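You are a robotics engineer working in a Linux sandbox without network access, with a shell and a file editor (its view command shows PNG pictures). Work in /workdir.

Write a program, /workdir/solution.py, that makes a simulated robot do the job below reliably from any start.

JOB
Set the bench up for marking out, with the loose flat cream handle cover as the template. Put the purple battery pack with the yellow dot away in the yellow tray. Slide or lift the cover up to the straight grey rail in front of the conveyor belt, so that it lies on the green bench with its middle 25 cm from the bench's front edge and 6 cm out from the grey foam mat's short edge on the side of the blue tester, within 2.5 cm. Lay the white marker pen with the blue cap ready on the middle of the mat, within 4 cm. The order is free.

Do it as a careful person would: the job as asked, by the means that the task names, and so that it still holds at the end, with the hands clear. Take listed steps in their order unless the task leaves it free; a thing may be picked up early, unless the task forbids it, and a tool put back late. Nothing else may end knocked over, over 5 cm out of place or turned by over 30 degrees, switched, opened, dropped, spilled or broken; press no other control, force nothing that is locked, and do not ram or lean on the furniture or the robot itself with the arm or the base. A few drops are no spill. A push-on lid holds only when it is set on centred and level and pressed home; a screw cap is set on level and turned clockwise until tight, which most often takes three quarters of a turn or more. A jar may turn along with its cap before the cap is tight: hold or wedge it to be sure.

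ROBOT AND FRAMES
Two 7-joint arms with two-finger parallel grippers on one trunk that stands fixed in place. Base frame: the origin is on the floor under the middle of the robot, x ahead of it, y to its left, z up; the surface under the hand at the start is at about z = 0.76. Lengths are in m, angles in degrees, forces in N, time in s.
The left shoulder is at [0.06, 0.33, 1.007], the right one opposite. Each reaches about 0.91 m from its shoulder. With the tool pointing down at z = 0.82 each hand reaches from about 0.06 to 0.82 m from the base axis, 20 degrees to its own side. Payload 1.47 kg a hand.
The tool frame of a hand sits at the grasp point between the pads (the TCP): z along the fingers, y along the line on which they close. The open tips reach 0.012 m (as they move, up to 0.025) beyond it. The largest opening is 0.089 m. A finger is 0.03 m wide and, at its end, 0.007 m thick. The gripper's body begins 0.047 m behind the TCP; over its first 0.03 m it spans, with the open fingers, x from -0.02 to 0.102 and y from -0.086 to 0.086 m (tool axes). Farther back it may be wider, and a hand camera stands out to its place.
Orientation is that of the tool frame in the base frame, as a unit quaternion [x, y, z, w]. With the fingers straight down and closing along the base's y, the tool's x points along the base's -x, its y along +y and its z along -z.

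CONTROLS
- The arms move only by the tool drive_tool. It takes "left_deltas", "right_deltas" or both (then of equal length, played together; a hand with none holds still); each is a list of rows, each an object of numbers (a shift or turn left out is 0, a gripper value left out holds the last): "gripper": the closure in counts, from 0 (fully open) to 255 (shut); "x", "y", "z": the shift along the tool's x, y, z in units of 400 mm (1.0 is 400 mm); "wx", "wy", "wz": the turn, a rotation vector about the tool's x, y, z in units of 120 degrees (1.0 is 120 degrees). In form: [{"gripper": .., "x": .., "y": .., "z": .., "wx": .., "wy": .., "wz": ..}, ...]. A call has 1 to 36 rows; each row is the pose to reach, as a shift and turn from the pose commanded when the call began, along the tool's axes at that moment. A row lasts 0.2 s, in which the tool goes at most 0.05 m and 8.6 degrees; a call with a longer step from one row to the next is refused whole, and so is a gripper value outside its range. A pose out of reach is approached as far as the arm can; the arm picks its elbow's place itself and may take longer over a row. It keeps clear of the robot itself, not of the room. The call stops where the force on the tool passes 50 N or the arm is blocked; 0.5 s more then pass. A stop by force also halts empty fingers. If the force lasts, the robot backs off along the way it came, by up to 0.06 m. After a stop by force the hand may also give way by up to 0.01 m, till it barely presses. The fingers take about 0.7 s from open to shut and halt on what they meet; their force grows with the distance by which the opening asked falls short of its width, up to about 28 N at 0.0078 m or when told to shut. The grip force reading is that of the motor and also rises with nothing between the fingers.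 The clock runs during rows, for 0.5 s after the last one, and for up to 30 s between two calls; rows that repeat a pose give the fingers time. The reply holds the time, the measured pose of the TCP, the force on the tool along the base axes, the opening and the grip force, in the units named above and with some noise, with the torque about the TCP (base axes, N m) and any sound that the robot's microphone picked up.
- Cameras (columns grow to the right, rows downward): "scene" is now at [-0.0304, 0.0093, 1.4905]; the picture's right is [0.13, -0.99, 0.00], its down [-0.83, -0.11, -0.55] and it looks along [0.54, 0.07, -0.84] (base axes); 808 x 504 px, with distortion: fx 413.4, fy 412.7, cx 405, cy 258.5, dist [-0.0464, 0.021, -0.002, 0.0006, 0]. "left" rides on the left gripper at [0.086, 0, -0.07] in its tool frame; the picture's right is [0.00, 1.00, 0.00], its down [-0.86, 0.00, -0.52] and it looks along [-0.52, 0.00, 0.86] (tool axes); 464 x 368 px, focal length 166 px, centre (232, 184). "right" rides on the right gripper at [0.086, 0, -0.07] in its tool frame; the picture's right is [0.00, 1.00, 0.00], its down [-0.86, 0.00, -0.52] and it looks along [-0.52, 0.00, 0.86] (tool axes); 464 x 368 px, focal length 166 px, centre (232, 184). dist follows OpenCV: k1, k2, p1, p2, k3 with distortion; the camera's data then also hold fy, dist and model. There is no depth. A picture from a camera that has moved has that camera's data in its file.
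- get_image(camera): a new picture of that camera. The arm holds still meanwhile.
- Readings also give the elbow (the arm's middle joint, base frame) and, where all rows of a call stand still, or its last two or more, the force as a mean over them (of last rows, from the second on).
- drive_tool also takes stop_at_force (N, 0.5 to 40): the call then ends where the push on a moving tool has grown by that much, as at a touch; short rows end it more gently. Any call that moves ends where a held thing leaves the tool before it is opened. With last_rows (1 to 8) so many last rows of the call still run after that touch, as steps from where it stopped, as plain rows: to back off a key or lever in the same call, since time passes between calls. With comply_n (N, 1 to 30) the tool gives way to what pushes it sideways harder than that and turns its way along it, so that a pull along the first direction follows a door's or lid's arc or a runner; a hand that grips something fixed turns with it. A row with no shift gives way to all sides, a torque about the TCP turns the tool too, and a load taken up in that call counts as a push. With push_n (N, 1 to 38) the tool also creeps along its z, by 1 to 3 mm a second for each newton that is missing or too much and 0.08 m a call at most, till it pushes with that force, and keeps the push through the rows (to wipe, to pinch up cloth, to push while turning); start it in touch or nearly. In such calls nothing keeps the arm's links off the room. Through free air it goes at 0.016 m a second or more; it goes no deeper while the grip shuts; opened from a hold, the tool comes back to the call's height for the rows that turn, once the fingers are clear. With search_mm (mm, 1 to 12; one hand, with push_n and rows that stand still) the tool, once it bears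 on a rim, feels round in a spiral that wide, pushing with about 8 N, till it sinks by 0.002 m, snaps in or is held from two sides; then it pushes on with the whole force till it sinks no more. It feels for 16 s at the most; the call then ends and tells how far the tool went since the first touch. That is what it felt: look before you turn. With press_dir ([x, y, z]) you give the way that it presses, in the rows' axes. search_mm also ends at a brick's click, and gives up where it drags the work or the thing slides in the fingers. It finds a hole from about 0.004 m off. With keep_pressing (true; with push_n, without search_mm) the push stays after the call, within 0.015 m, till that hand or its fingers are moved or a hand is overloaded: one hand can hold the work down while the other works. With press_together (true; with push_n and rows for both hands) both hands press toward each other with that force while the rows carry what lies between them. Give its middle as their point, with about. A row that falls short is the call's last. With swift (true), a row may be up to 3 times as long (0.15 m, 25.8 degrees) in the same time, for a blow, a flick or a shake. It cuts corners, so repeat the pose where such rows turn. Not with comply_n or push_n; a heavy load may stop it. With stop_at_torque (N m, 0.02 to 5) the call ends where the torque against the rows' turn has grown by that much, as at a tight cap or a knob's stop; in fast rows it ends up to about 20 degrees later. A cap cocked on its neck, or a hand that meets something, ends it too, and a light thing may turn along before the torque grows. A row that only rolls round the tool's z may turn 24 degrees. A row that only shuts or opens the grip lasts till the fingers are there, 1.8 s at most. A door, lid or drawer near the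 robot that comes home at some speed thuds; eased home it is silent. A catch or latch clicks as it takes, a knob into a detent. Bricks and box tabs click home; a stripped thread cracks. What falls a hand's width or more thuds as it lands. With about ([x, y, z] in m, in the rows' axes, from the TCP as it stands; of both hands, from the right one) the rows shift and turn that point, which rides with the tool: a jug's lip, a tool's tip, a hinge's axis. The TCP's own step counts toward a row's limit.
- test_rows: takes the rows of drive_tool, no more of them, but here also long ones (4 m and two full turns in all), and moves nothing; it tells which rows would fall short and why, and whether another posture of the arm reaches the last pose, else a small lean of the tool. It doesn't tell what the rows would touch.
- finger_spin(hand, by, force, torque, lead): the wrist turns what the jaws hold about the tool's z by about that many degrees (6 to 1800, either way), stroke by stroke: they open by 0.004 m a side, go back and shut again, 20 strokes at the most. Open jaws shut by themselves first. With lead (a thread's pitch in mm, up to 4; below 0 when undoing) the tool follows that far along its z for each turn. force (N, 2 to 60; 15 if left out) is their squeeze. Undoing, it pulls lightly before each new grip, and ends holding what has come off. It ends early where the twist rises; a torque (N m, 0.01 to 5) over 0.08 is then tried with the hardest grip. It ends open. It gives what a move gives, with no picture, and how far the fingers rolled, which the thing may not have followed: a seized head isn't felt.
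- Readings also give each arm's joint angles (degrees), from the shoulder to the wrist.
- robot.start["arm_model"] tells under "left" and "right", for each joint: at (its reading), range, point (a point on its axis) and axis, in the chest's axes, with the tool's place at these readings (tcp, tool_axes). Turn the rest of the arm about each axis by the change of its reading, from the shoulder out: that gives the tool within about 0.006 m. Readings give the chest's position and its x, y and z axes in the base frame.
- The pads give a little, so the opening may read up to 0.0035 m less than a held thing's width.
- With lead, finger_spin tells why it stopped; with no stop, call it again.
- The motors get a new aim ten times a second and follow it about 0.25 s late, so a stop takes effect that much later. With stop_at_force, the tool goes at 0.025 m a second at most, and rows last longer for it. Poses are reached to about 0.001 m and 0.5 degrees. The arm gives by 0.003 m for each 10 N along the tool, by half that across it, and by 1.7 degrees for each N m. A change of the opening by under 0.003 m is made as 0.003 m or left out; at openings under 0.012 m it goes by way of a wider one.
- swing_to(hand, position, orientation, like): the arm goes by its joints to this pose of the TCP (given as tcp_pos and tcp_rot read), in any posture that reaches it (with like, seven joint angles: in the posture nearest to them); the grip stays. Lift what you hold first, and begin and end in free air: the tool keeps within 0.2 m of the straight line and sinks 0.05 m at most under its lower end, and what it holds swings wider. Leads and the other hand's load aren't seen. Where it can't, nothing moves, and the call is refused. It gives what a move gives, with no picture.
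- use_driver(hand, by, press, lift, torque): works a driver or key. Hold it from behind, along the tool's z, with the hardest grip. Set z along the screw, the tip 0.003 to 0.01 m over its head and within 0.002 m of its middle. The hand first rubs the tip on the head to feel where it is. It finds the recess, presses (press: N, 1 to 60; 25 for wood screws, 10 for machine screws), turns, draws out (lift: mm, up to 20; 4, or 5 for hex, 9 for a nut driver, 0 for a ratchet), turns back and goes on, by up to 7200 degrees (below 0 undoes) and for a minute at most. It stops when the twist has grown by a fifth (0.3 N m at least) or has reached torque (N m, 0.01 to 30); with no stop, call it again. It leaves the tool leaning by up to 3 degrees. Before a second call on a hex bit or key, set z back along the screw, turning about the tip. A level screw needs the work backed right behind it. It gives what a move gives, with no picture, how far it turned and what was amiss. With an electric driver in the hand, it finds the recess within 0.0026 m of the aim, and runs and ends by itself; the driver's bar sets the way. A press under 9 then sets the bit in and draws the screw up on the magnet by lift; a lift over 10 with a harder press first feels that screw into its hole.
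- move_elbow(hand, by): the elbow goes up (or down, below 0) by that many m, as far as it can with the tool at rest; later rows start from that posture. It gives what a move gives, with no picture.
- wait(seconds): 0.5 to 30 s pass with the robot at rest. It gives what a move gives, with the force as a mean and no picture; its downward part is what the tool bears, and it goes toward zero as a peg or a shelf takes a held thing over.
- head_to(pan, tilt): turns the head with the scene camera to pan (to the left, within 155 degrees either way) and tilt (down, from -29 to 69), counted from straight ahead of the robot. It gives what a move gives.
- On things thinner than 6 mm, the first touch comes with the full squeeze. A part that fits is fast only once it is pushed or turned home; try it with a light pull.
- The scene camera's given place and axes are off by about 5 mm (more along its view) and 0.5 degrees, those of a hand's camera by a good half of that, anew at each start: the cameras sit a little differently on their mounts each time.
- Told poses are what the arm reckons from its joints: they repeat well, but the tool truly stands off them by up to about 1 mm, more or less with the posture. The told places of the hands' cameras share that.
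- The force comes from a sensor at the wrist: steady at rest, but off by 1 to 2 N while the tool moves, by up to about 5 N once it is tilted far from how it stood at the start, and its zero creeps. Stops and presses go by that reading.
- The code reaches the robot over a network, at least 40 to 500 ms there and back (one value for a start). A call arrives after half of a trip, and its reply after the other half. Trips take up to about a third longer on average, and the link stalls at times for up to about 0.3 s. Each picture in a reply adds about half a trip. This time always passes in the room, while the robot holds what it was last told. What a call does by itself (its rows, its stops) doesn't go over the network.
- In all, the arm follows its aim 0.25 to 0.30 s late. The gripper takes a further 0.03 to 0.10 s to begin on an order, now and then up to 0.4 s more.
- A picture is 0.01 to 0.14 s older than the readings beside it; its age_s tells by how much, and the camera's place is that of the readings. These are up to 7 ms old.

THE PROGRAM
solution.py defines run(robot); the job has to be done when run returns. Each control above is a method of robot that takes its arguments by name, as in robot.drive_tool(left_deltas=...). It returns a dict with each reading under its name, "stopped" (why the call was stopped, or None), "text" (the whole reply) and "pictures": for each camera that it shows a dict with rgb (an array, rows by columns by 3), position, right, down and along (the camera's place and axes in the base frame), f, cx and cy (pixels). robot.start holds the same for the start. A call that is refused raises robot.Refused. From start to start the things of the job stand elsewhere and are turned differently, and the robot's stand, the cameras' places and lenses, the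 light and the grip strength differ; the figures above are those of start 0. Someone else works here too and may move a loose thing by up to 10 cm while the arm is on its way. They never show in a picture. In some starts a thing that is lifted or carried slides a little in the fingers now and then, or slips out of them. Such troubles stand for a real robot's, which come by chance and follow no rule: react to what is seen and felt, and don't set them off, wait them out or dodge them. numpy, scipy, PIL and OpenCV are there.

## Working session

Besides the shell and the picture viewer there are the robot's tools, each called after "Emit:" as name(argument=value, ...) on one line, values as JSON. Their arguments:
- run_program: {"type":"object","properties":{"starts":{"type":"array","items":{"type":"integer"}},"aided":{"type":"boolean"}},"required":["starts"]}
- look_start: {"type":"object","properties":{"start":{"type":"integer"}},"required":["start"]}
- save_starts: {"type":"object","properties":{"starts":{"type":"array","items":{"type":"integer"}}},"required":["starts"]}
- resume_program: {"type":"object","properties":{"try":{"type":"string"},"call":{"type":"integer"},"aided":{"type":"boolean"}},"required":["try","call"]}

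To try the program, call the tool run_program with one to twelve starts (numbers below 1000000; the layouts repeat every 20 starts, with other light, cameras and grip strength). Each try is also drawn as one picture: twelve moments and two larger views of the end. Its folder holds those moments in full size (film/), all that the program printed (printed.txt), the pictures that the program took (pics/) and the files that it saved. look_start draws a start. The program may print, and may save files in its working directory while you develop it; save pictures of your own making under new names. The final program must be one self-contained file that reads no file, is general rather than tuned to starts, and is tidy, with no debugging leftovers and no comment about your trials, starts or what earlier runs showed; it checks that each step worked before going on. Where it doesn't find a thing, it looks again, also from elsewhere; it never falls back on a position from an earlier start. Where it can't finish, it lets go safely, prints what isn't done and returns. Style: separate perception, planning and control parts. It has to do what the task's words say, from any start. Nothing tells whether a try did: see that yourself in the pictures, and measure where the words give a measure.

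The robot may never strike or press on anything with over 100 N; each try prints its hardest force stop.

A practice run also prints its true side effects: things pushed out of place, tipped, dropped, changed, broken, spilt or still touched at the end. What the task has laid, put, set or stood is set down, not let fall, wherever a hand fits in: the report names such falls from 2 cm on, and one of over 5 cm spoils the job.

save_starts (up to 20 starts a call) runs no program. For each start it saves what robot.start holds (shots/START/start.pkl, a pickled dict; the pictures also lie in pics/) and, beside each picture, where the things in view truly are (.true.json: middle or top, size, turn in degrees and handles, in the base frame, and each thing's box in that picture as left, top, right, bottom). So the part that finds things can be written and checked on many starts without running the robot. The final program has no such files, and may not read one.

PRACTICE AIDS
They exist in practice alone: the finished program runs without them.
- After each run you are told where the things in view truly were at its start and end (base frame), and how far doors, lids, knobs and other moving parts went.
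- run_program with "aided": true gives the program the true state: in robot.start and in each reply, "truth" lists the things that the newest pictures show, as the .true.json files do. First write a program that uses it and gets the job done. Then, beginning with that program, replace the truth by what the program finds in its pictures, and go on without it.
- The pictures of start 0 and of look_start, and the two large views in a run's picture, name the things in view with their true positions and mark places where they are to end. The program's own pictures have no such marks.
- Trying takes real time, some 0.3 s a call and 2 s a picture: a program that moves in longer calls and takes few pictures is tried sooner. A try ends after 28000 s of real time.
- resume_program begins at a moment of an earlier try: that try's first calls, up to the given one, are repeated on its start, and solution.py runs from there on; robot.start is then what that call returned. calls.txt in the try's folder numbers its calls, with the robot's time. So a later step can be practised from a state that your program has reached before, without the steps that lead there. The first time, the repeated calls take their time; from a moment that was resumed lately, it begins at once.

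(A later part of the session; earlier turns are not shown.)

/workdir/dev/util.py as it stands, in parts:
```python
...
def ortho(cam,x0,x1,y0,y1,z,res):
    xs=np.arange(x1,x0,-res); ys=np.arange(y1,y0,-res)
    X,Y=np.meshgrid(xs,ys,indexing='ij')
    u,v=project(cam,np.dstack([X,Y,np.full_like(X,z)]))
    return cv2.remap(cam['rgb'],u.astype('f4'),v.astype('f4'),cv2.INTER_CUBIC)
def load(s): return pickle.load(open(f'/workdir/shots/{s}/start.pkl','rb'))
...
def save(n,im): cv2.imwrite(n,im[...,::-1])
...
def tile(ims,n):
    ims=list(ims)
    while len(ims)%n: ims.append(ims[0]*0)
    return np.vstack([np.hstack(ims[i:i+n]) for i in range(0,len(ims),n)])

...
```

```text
truly, at the start (base frame, m): yellow dotted pack middle [0.538, 0.051, 0.774], turned 97.0 degrees; returns tray top [0.434, -0.275, 0.762], turned 76.0 degrees; handle cover middle [0.47, 0.266, 0.771], turned -90.0 degrees; rail right of the mat top [0.595, -0.035, 0.76], turned -90.0 degrees; marker pen middle [0.565, 0.172, 0.774], turned -27.0 degrees; foam mat top [0.47, 0.19, 0.765], turned -90.0 degrees; backing paper middle [0.473, -0.058, 0.761], its own corners [[0.457, -0.069, 0.76], [0.473, -0.077, 0.76], [0.487, -0.048, 0.768], [0.472, -0.039, 0.763]], 100% lying open; backing paper middle [0.504, -0.073, 0.761], its own corners [[0.49, -0.068, 0.76], [0.499, -0.087, 0.76], [0.516, -0.077, 0.767], [0.509, -0.059, 0.76]], 100% lying open; red dotted pack middle [0.423, -0.224, 0.773], turned 159.0 degrees; backing paper middle [0.504, -0.038, 0.761], its own corners [[0.506, -0.023, 0.76], [0.488, -0.036, 0.76], [0.502, -0.052, 0.767], [0.519, -0.041, 0.76]], 100% lying open; right flap of the carton of battery packs middle [0.472, 0.464, 0.922], turned to 170.1 degrees (shut 0.0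, open 170.0); returns tray middle [0.434, -0.275, 0.775], turned 76.0 degrees; tester power switch middle [0.523, -0.343, 0.807], turned to -0.0 degrees (shut 0.0, open 24.0); battery pack middle [0.492, 0.438, 0.793], turned 170.0 degrees; battery pack middle [0.445, 0.429, 0.769], turned -117.0 degrees; battery pack middle [0.456, 0.554, 0.885], turned -78.0 degrees
truly, at the end (base frame, m): yellow dotted pack middle [0.435, -0.327, 0.773], turned -13.0 degrees; returns tray top [0.434, -0.275, 0.762], turned 76.0 degrees; handle cover middle [0.602, -0.07, 0.766], turned -179.0 degrees; rail right of the mat top [0.595, -0.035, 0.76], turned -90.0 degrees; marker pen middle [0.47, 0.191, 0.774], turned -26.0 degrees; foam mat top [0.47, 0.19, 0.765], turned -90.0 degrees; right flap of the carton of battery packs middle [0.472, 0.464, 0.922], turned to 170.1 degrees (shut 0.0, open 170.0); battery pack middle [0.456, 0.554, 0.885], turned -78.0 degrees; near flap of the carton of battery packs middle [0.283, 0.631, 0.963], turned to 92.0 degrees (shut 0.0, open 120.0); battery pack middle [0.49, 0.591, 0.886], turned 123.0 degrees; battery pack middle [0.52, 0.558, 0.874], turned -67.0 degrees; battery pack middle [0.546, 0.589, 0.894], turned -2.0 degrees; battery pack middle [0.408, 0.593, 0.855], turned 60.0 degrees; battery pack middle [0.458, 0.618, 0.854], turned 74.0 degrees; battery pack middle [0.424, 0.652, 0.867], turned -178.0 degrees; battery pack middle [0.386, 0.584, 0.837], turned 38.0 degrees
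truly, parts that move: right flap of the carton of battery packs turns from 0 (shut) to 170 (open) degrees: 170.1 at the start, 170.1 to 170.1 on the way, 170.1 at the end; tester power switch turns from 0 (shut) to 24 (open) degrees: -0 at the start, -0 to -0 on the way, -0 at the end; near flap of the carton of battery packs turns from 0 (shut) to 120 (open) degrees: 92 at the start, 92 to 92 on the way, 92 at the end; test button slides from 0 (shut) to 4 (open) mm: -0 at the start, -0 to -0 on the way, -0 at the end; charger power switch turns from 0 (shut) to 24 (open) degrees: -0 at the start, -0 to -0 on the way, -0 at the end; fan button slides from 0 (shut) to 1 (open) mm: -0 at the start, -0 to -0 on the way, -0 at the end
Done: the pack is in the tray, the cover at the rail and the pen on the mat.

start 160: the program ran to its end; ended at 163 s after 101 calls; force stops 0; side effects: none; picture: runs/021_start160/film.png
truly, at the start (base frame, m): yellow dotted pack middle [0.418, 0.097, 0.774], turned -16.0 degrees; returns tray top [0.487, -0.242, 0.762], turned -176.0 degrees; handle cover middle [0.47, 0.325, 0.771], turned -90.0 degrees; rail right of the mat top [0.645, -0.035, 0.76], turned -90.0 degrees; marker pen middle [0.601, 0.13, 0.774], turned 152.0 degrees; foam mat top [0.52, 0.19, 0.765], turned -90.0 degrees; right flap of the carton of battery packs middle [0.522, 0.464, 0.922], turned to 170.1 degrees (shut 0.0, open 170.0); backing paper middle [0.523, -0.058, 0.761], its own corners [[0.507, -0.069, 0.76], [0.523, -0.077, 0.76], [0.537, -0.048, 0.768], [0.522, -0.039, 0.763]], 100% lying open; backing paper middle [0.554, -0.073, 0.761], its own corners [[0.54, -0.068, 0.76], [0.549, -0.087, 0.76], [0.566, -0.077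, 0.767], [0.559, -0.059, 0.76]], 100% lying open; backing paper middle [0.554, -0.038, 0.761], its own corners [[0.556, -0.023, 0.76], [0.538, -0.036, 0.76], [0.552, -0.052, 0.767], [0.569, -0.041, 0.76]], 100% lying open; returns tray middle [0.487, -0.242, 0.775], turned -176.0 degrees; red dotted pack middle [0.442, -0.269, 0.773], turned -93.0 degrees; battery pack middle [0.506, 0.554, 0.885], turned -78.0 degrees; battery pack middle [0.542, 0.438, 0.793], turned 170.0 degrees; battery pack middle [0.495, 0.429, 0.769], turned -117.0 degrees; battery pack middle [0.498, 0.476, 0.788], turned -90.0 degrees
truly, at the end (base frame, m): yellow dotted pack middle [0.534, -0.228, 0.773], turned 95.0 degrees; returns tray top [0.487, -0.242, 0.762], turned -176.0 degrees; handle cover middle [0.65, -0.071, 0.766], turned -180.0 degrees; rail right of the mat top [0.645, -0.035, 0.76], turned -90.0 degrees; marker pen middle [0.523, 0.194, 0.774], turned 151.0 degrees; foam mat top [0.52, 0.19, 0.765], turned -90.0 degrees; near flap of the carton of battery packs middle [0.333, 0.631, 0.963], turned to 92.0 degrees (shut 0.0, open 120.0); right flap of the carton of battery packs middle [0.522, 0.464, 0.922], turned to 170.1 degrees (shut 0.0, open 170.0); battery pack middle [0.506, 0.554, 0.885], turned -78.0 degrees; battery pack middle [0.54, 0.591, 0.886], turned 123.0 degrees; battery pack middle [0.458, 0.593, 0.855], turned 60.0 degrees; battery pack middle [0.401, 0.652, 0.874], turned 31.0 degrees; battery pack middle [0.371, 0.602, 0.851], turned 87.0 degrees; battery pack middle [0.57, 0.558, 0.874], turned -67.0 degrees; battery pack middle [0.436, 0.584, 0.837], turned 38.0 degrees; battery pack middle [0.596, 0.589, 0.894], turned -2.0 degrees
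truly, parts that move: right flap of the carton of battery packs turns from 0 (shut) to 170 (open) degrees: 170.1 at the start, 170.1 to 170.1 on the way, 170.1 at the end; tester power switch turns from 0 (shut) to 24 (open) degrees: -0 at the start, -0 to -0 on the way, -0 at the end; near flap of the carton of battery packs turns from 0 (shut) to 120 (open) degrees: 92 at the start, 92 to 92 on the way, 92 at the end; test button slides from 0 (shut) to 4 (open) mm: -0 at the start, -0 to -0 on the way, -0 at the end; charger power switch turns from 0 (shut) to 24 (open) degrees: -0 at the start, -0 to -0 on the way, -0 at the end; gauge vane turns from 0 (shut) to 360 (open) degrees: 0 at the start, 0 to 0 on the way, 0 at the end
Done: the pack is in the tray, the cover at the rail and the pen on the mat.

start 164: the program ran to its end; ended at 148 s after 95 calls; force stops 0; side effects: none; picture: runs/021_start164/film.png
truly, at the start (base frame, m): yellow dotted pack middle [0.433, -0.018, 0.774], turned 167.0 degrees; returns tray top [0.462, -0.284, 0.762], turned -87.0 degrees; handle cover middle [0.599, 0.082, 0.771], turned -90.0 degrees; rail right of the mat top [0.645, -0.085, 0.76], turned -90.0 degrees; marker pen middle [0.532, 0.284, 0.774], turned -178.0 degrees; foam mat top [0.52, 0.14, 0.765], turned -90.0 degrees; returns tray middle [0.462, -0.284, 0.775], turned -87.0 degrees; backing paper middle [0.523, -0.108, 0.761], its own corners [[0.507, -0.119, 0.76], [0.523, -0.127, 0.76], [0.537, -0.098, 0.768], [0.522, -0.089, 0.763]], 100% lying open; backing paper middle [0.554, -0.123, 0.761], its own corners [[0.54, -0.118, 0.76], [0.549, -0.137, 0.76], [0.566, -0.127, 0.767], [0.559, -0.109, 0.76]], 100% lying open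; red dotted pack middle [0.487, -0.33, 0.773], turned -4.0 degrees; right flap of the carton of battery packs middle [0.522, 0.414, 0.922], turned to 170.1 degrees (shut 0.0, open 170.0); backing paper middle [0.554, -0.088, 0.761], its own corners [[0.556, -0.073, 0.76], [0.538, -0.086, 0.76], [0.552, -0.102, 0.767], [0.569, -0.091, 0.76]], 100% lying open; tester power switch middle [0.573, -0.393, 0.807], turned to -0.0 degrees (shut 0.0, open 24.0); battery pack middle [0.542, 0.388, 0.793], turned 170.0 degrees; battery pack middle [0.495, 0.379, 0.769], turned -117.0 degrees; battery pack middle [0.498, 0.426, 0.788], turned -90.0 degrees
truly, at the end (base frame, m): yellow dotted pack middle [0.45, -0.237, 0.773], turned -177.0 degrees; returns tray top [0.462, -0.284, 0.762], turned -87.0 degrees; handle cover middle [0.651, -0.114, 0.766], turned 1.0 degrees; rail right of the mat top [0.645, -0.085, 0.76], turned -90.0 degrees; marker pen middle [0.519, 0.146, 0.773], turned -176.0 degrees; foam mat top [0.52, 0.14, 0.765], turned -90.0 degrees; near flap of the carton of battery packs middle [0.333, 0.581, 0.963], turned to 92.0 degrees (shut 0.0, open 120.0); right flap of the carton of battery packs middle [0.522, 0.414, 0.922], turned to 170.1 degrees (shut 0.0, open 170.0); battery pack middle [0.506, 0.504, 0.885], turned -78.0 degrees; battery pack middle [0.54, 0.541, 0.886], turned 123.0 degrees; battery pack middle [0.401, 0.602, 0.874], turned 31.0 degrees; battery pack middle [0.458, 0.543, 0.855], turned 60.0 degrees; battery pack middle [0.371, 0.552, 0.851], turned 87.0 degrees; battery pack middle [0.474, 0.602, 0.867], turned -178.0 degrees; battery pack middle [0.372, 0.523, 0.84], turned -79.0 degrees; battery pack middle [0.436, 0.534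, 0.837], turned 38.0 degrees
truly, parts that move: right flap of the carton of battery packs turns from 0 (shut) to 170 (open) degrees: 170.1 at the start, 170.1 to 170.1 on the way, 170.1 at the end; tester power switch turns from 0 (shut) to 24 (open) degrees: -0 at the start, -0 to -0 on the way, -0 at the end; test button slides from 0 (shut) to 4 (open) mm: -0 at the start, -0 to -0 on the way, -0 at the end; near flap of the carton of battery packs turns from 0 (shut) to 120 (open) degrees: 92 at the start, 92 to 92 on the way, 92 at the end; charger power switch turns from 0 (shut) to 24 (open) degrees: -0 at the start, -0 to -0 on the way, -0 at the end
marker pen: the left arm was stopped: stopped in row 5 (left hand): the held thing left the tool; the commanded pose is now the measured one
Done: the pack is in the tray, the cover at the rail and the pen on the mat.
```

```bash
cd /workdir/dev && cat ends2.py; python3 ends2.py 021; python3 - <<'E'
import numpy as np
rows={142:((.52,.24),(.649,-.023),(.52,.248),(.547,-.209,-151),(.585,-.177)),
145:((.47,.24),(.6,-.02),(.474,.247),(.462,-.236,-130),(.488,-.19)),
146:((.47,.19),(.602,-.068),(.469,.196),(.437,-.266,24),(.397,-.296)),
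147:((.47,.19),(.601,-.067),(.47,.197),(.456,-.28,-129),(.48,-.235)),
149:((.47,.19),(.603,-.065),(.471,.188),(.522,-.235,21),(.485,-.262)),
150:((.52,.24),(.651,-.019),(.517,.247),(.566,-.2,18),(.527,-.223)),
153:((.42,.24),(.548,-.022),(.427,.242),(.39,-.221,-148),(.425,-.188)),
156:((.47,.19),(.599,-.066),(.474,.191),(.468,-.258,-111),(.474,-.211)),
157:((.47,.14),(.601,-.117),(.47,.144),(.539,-.316,-175),(.585,-.299)),
158:((.47,.19),(.602,-.07),(.47,.191),(.434,-.275,76),(.435,-.327)),
160:((.52,.19),(.65,-.071),(.523,.194),(.487,-.242,-176),(.534,-.228)),
164:((.52,.14),(.651,-.114),(.519,.146),(.462,-.284,-87),(.45,-.237))}
for s,(m,c,p,t,k) in rows.items():
    m=np.array(m)
    a=np.radians(t[2]);d=np.array(k)-t[:2]
    print(s,'cover %.1f cm'%(100*np.linalg.norm(c-m-[.13,-.252])),'pen %.1f cm'%(100*np.linalg.norm(p-m-[.005,.005])),'pack in tray frame',np.round([d@[np.cos(a),np.sin(a)],d@[-np.sin(a),np.cos(a)]],3))
E
```

```text
import sys,glob,json,cv2,numpy as np
sys.path.insert(0,'/workdir/dev')
from util import ortho,tile,save
ims=[]
for d in sorted(glob.glob('/workdir/runs/'+sys.argv[1]+'*'),key=lambda d:int(d.split('start')[-1])):
    f=sorted(glob.glob(d+'/pics/*scene.png'))[-1]
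    j=json.load(open(f[:-4]+'.json'))
    j['rgb']=cv2.imread(f)[...,::-1]
    im=ortho(j,0.30,0.72,-0.45,0.42,0.77,0.0017); cv2.putText(im,d.split('start')[-1],(5,240),0,0.7,(255,255,255),2); ims.append(im)
save('/workdir/dev/o.png',tile(ims,3))
142 cover 1.1 cm pen 0.6 cm pack in tray frame [-0.049 -0.01 ]
145 cover 0.8 cm pen 0.2 cm pack in tray frame [-0.052 -0.01 ]
146 cover 0.6 cm pen 0.6 cm pack in tray frame [-0.049 -0.011]
147 cover 0.5 cm pen 0.5 cm pack in tray frame [-0.05 -0.01]
149 cover 0.4 cm pen 0.8 cm pack in tray frame [-0.044 -0.012]
150 cover 0.7 cm pen 0.8 cm pack in tray frame [-0.044 -0.01 ]
153 cover 1.0 cm pen 0.4 cm pack in tray frame [-0.047 -0.009]
156 cover 0.4 cm pen 0.4 cm pack in tray frame [-0.046 -0.011]
157 cover 0.5 cm pen 0.5 cm pack in tray frame [-0.047 -0.013]
158 cover 0.8 cm pen 0.6 cm pack in tray frame [-0.05  -0.014]
160 cover 0.9 cm pen 0.2 cm pack in tray frame [-0.048 -0.011]
164 cover 0.2 cm pen 0.6 cm pack in tray frame [-0.048 -0.01 ]
```

```bash
cd /workdir/runs && for s in 145 147 149 150; do echo == $s; ls 021_start$s/pics | grep png | tr '\n' ' '; echo; done; sed -n 1,100p 021_start145/calls.txt | cut -c1-150
```

```text
== 145
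000_left.png 000_right.png 000_scene.png 007_scene.png 009_right.png 012_right.png 014_scene.png 016_right.png 019_right.png 021_scene.png 025_left.png 032_left.png 042_left.png 048_left.png 053_left.png 069_scene.png 073_left.png 081_left.png 089_left.png 093_left.png 100_left.png 111_left.png 114_scene.png 
== 147
000_left.png 000_right.png 000_scene.png 007_scene.png 009_right.png 012_right.png 014_scene.png 016_right.png 019_right.png 021_scene.png 027_right.png 035_right.png 046_right.png 052_right.png 056_right.png 066_scene.png 070_right.png 078_right.png 087_right.png 094_left.png 101_left.png 110_left.png 113_scene.png 
== 149
000_left.png 000_right.png 000_scene.png 007_scene.png 009_right.png 012_right.png 014_scene.png 016_right.png 019_right.png 021_scene.png 027_right.png 035_right.png 042_right.png 048_right.png 052_right.png 066_scene.png 072_right.png 080_right.png 089_right.png 096_left.png 103_left.png 113_left.png 116_scene.png 
== 150
000_left.png 000_right.png 000_scene.png 007_scene.png 011_left.png 014_left.png 016_scene.png 018_right.png 021_right.png 023_scene.png 027_right.png 034_right.png 041_right.png 047_right.png 055_left.png 069_scene.png 074_left.png 081_left.png 091_left.png 095_left.png 102_left.png 112_left.png 115_scene.png 
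1 1.3 s drive_tool
2 4.7 s swing_to
3 6.0 s drive_tool
4 9.4 s swing_to
5 10.7 s head_to
6 10.8 s get_image
7 14.6 s drive_tool
8 14.7 s get_image
9 20.1 s drive_tool
10 20.3 s get_image
11 23.8 s drive_tool
12 24.0 s get_image
13 27.3 s drive_tool
14 27.5 s get_image
15 32.9 s drive_tool
16 33.0 s get_image
17 36.5 s drive_tool
18 36.6 s get_image
19 41.3 s drive_tool
20 42.8 s drive_tool
21 42.9 s get_image
22 44.1 s drive_tool
23 45.4 s drive_tool
24 49.0 s drive_tool
25 49.9 s drive_tool
26 51.2 s drive_tool
27 51.3 s get_image
28 53.1 s drive_tool
29 55.1 s drive_tool
30 56.1 s drive_tool
31 57.2 s drive_tool
32 59.5 s drive_tool
33 60.4 s drive_tool
34 61.7 s drive_tool
35 61.9 s get_image
36 66.8 s drive_tool
37 67.9 s drive_tool
38 69.4 s drive_tool
39 70.7 s drive_tool
40 70.8 s get_image
41 72.1 s drive_tool
42 76.2 s drive_tool
43 77.1 s drive_tool
44 77.3 s get_image
45 78.6 s drive_tool
46 79.9 s drive_tool
47 83.5 s drive_tool
48 84.4 s drive_tool
49 85.7 s drive_tool
50 87.0 s drive_tool
51 88.5 s drive_tool
52 89.8 s drive_tool
53 90.7 s drive_tool
54 92.2 s drive_tool
55 94.7 s drive_tool
56 94.8 s get_image
57 100.1 s drive_tool
58 101.6 s drive_tool
59 101.7 s get_image
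60 104.4 s drive_tool
61 105.7 s drive_tool
62 109.3 s drive_tool
63 110.2 s drive_tool
64 112.2 s drive_tool
65 112.4 s get_image
66 114.0 s drive_tool
67 117.3 s drive_tool
68 120.9 s drive_tool
69 122.0 s drive_tool
70 123.5 s drive_tool
71 124.8 s drive_tool
72 124.9 s get_image
73 127.7 s drive_tool
74 128.6 s drive_tool
75 128.7 s get_image
76 130.5 s drive_tool
77 131.9 s drive_tool
78 135.5 s drive_tool
79 136.4 s drive_tool
80 137.7 s drive_tool
81 137.8 s get_image
82 139.4 s drive_tool
83 140.3 s drive_tool
84 141.8 s drive_tool
85 142.7 s drive_tool
86 146.4 s drive_tool
87 147.5 s drive_tool
88 148.9 s drive_tool
89 150.2 s drive_tool
90 150.4 s get_image
91 152.3 s drive_tool
92 155.4 s drive_tool
93 155.6 s get_image
```

View /workdir/dev/o.png

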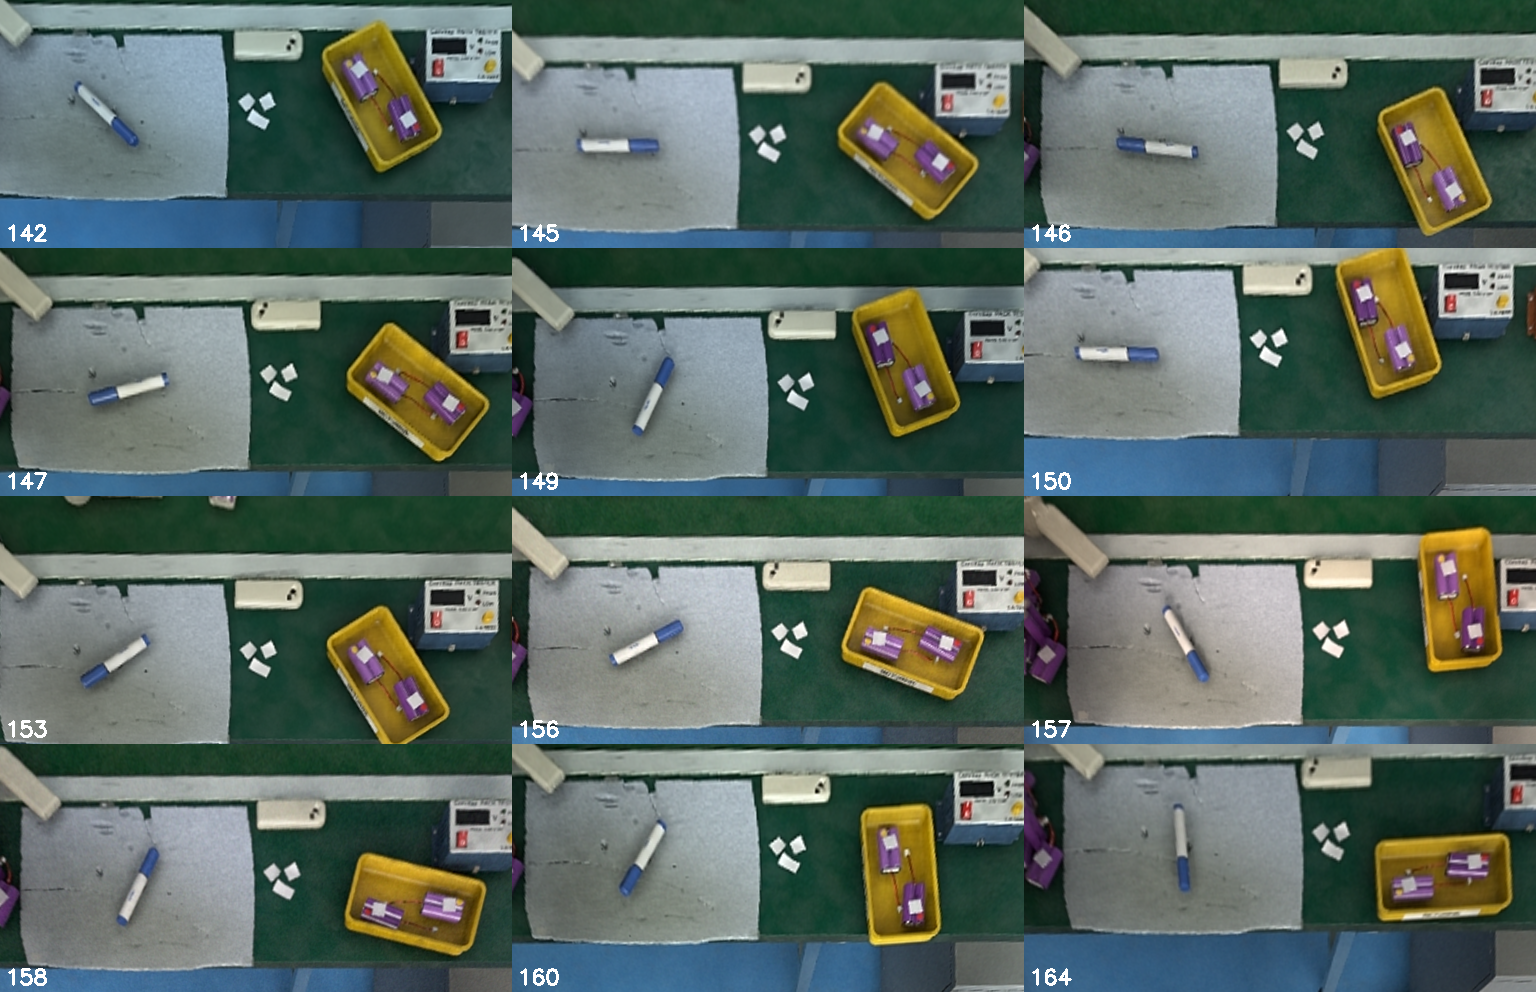

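```bash
cd /workdir/dev && python3 - <<'E'
import cv2,json,numpy as np
from util import ortho,tile,save
sets={145:['021_scene','053_left','069_scene'],147:['021_scene','056_right','066_scene'],149:['021_scene','052_right','066_scene'],150:['023_scene','055_left','069_scene']}
ims=[]
for s,names in sets.items():
    for n in names:
        f=f'/workdir/runs/021_start{s}/pics/{n}'
        j=json.load(open(f+'.json')); j['rgb']=cv2.imread(f+'.png')[...,::-1]
        im=ortho(j,0.30,0.72,-0.25,0.42,0.77,0.0014); cv2.putText(im,f'{s} {n}',(5,290),0,0.6,(255,255,255),2); ims.append(im)
save('/workdir/dev/o2.png',tile(ims,3))
E
```

```text
(no output)
```

View /workdir/dev/o2.png

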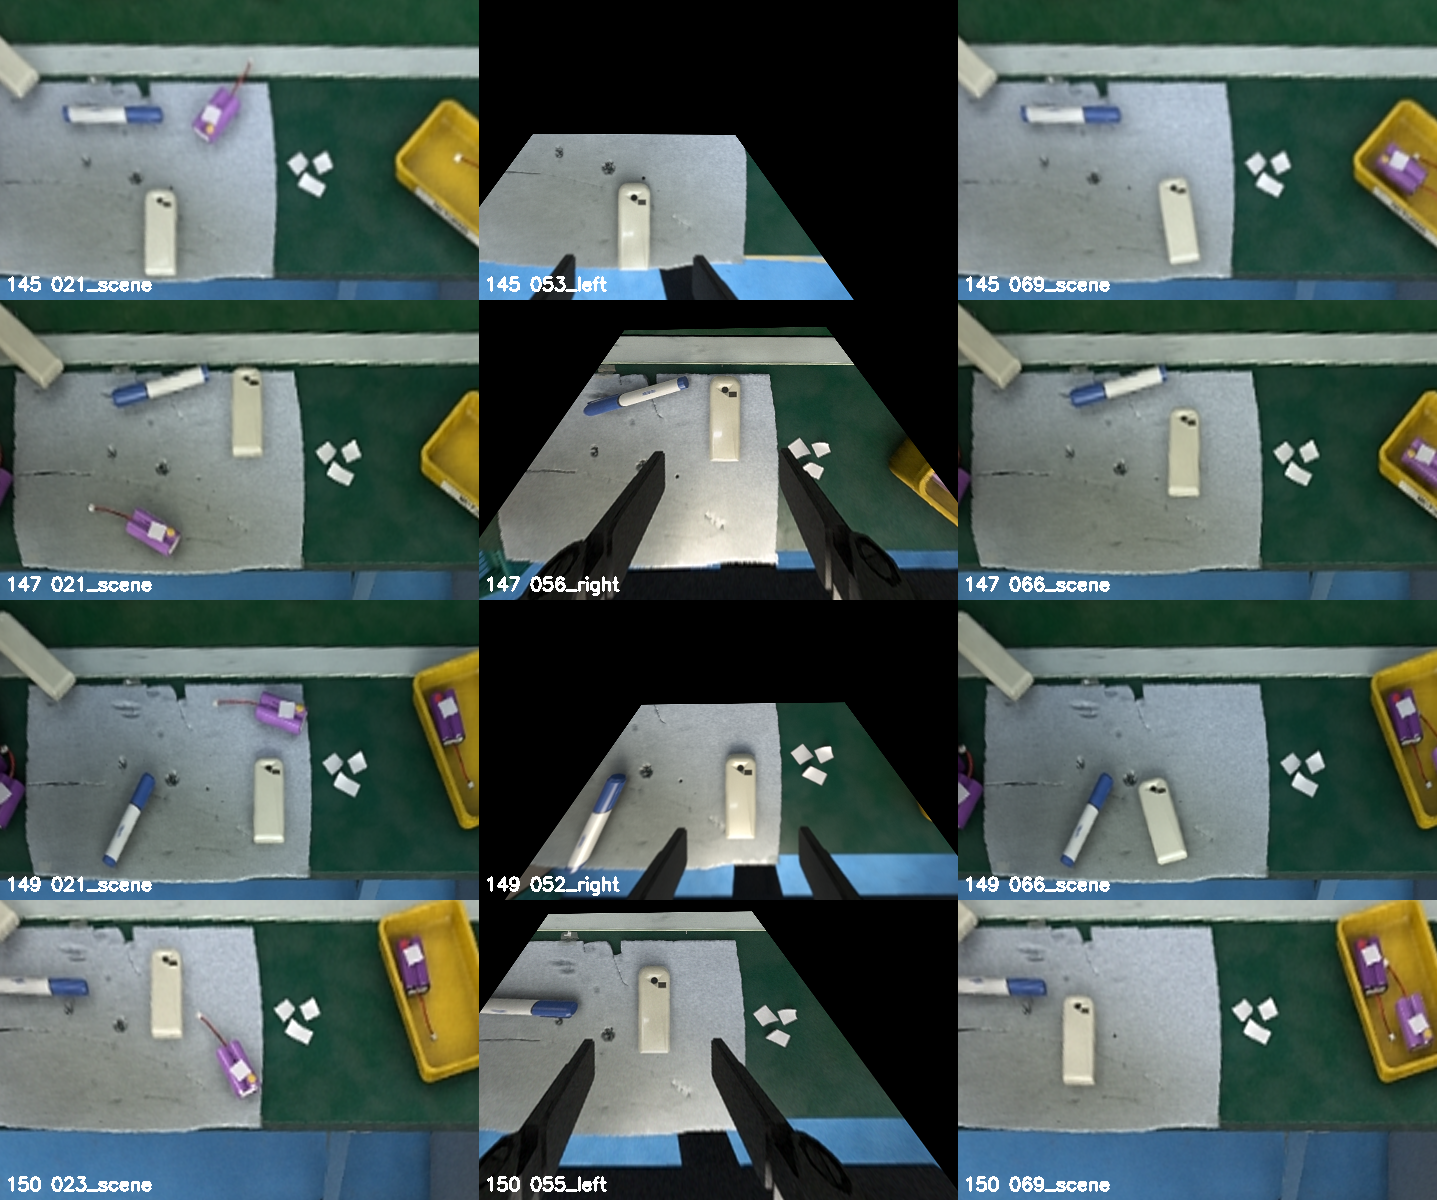

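```bash
cd /workdir && cmp dev/final.py solution.py && echo "solution.py is the tested clean build"; grep -nE "open\(|pickle|truth|imwrite|np\.save" solution.py || echo "no file access, no aid"
```

```text
solution.py is the tested clean build
no file access, no aid
```

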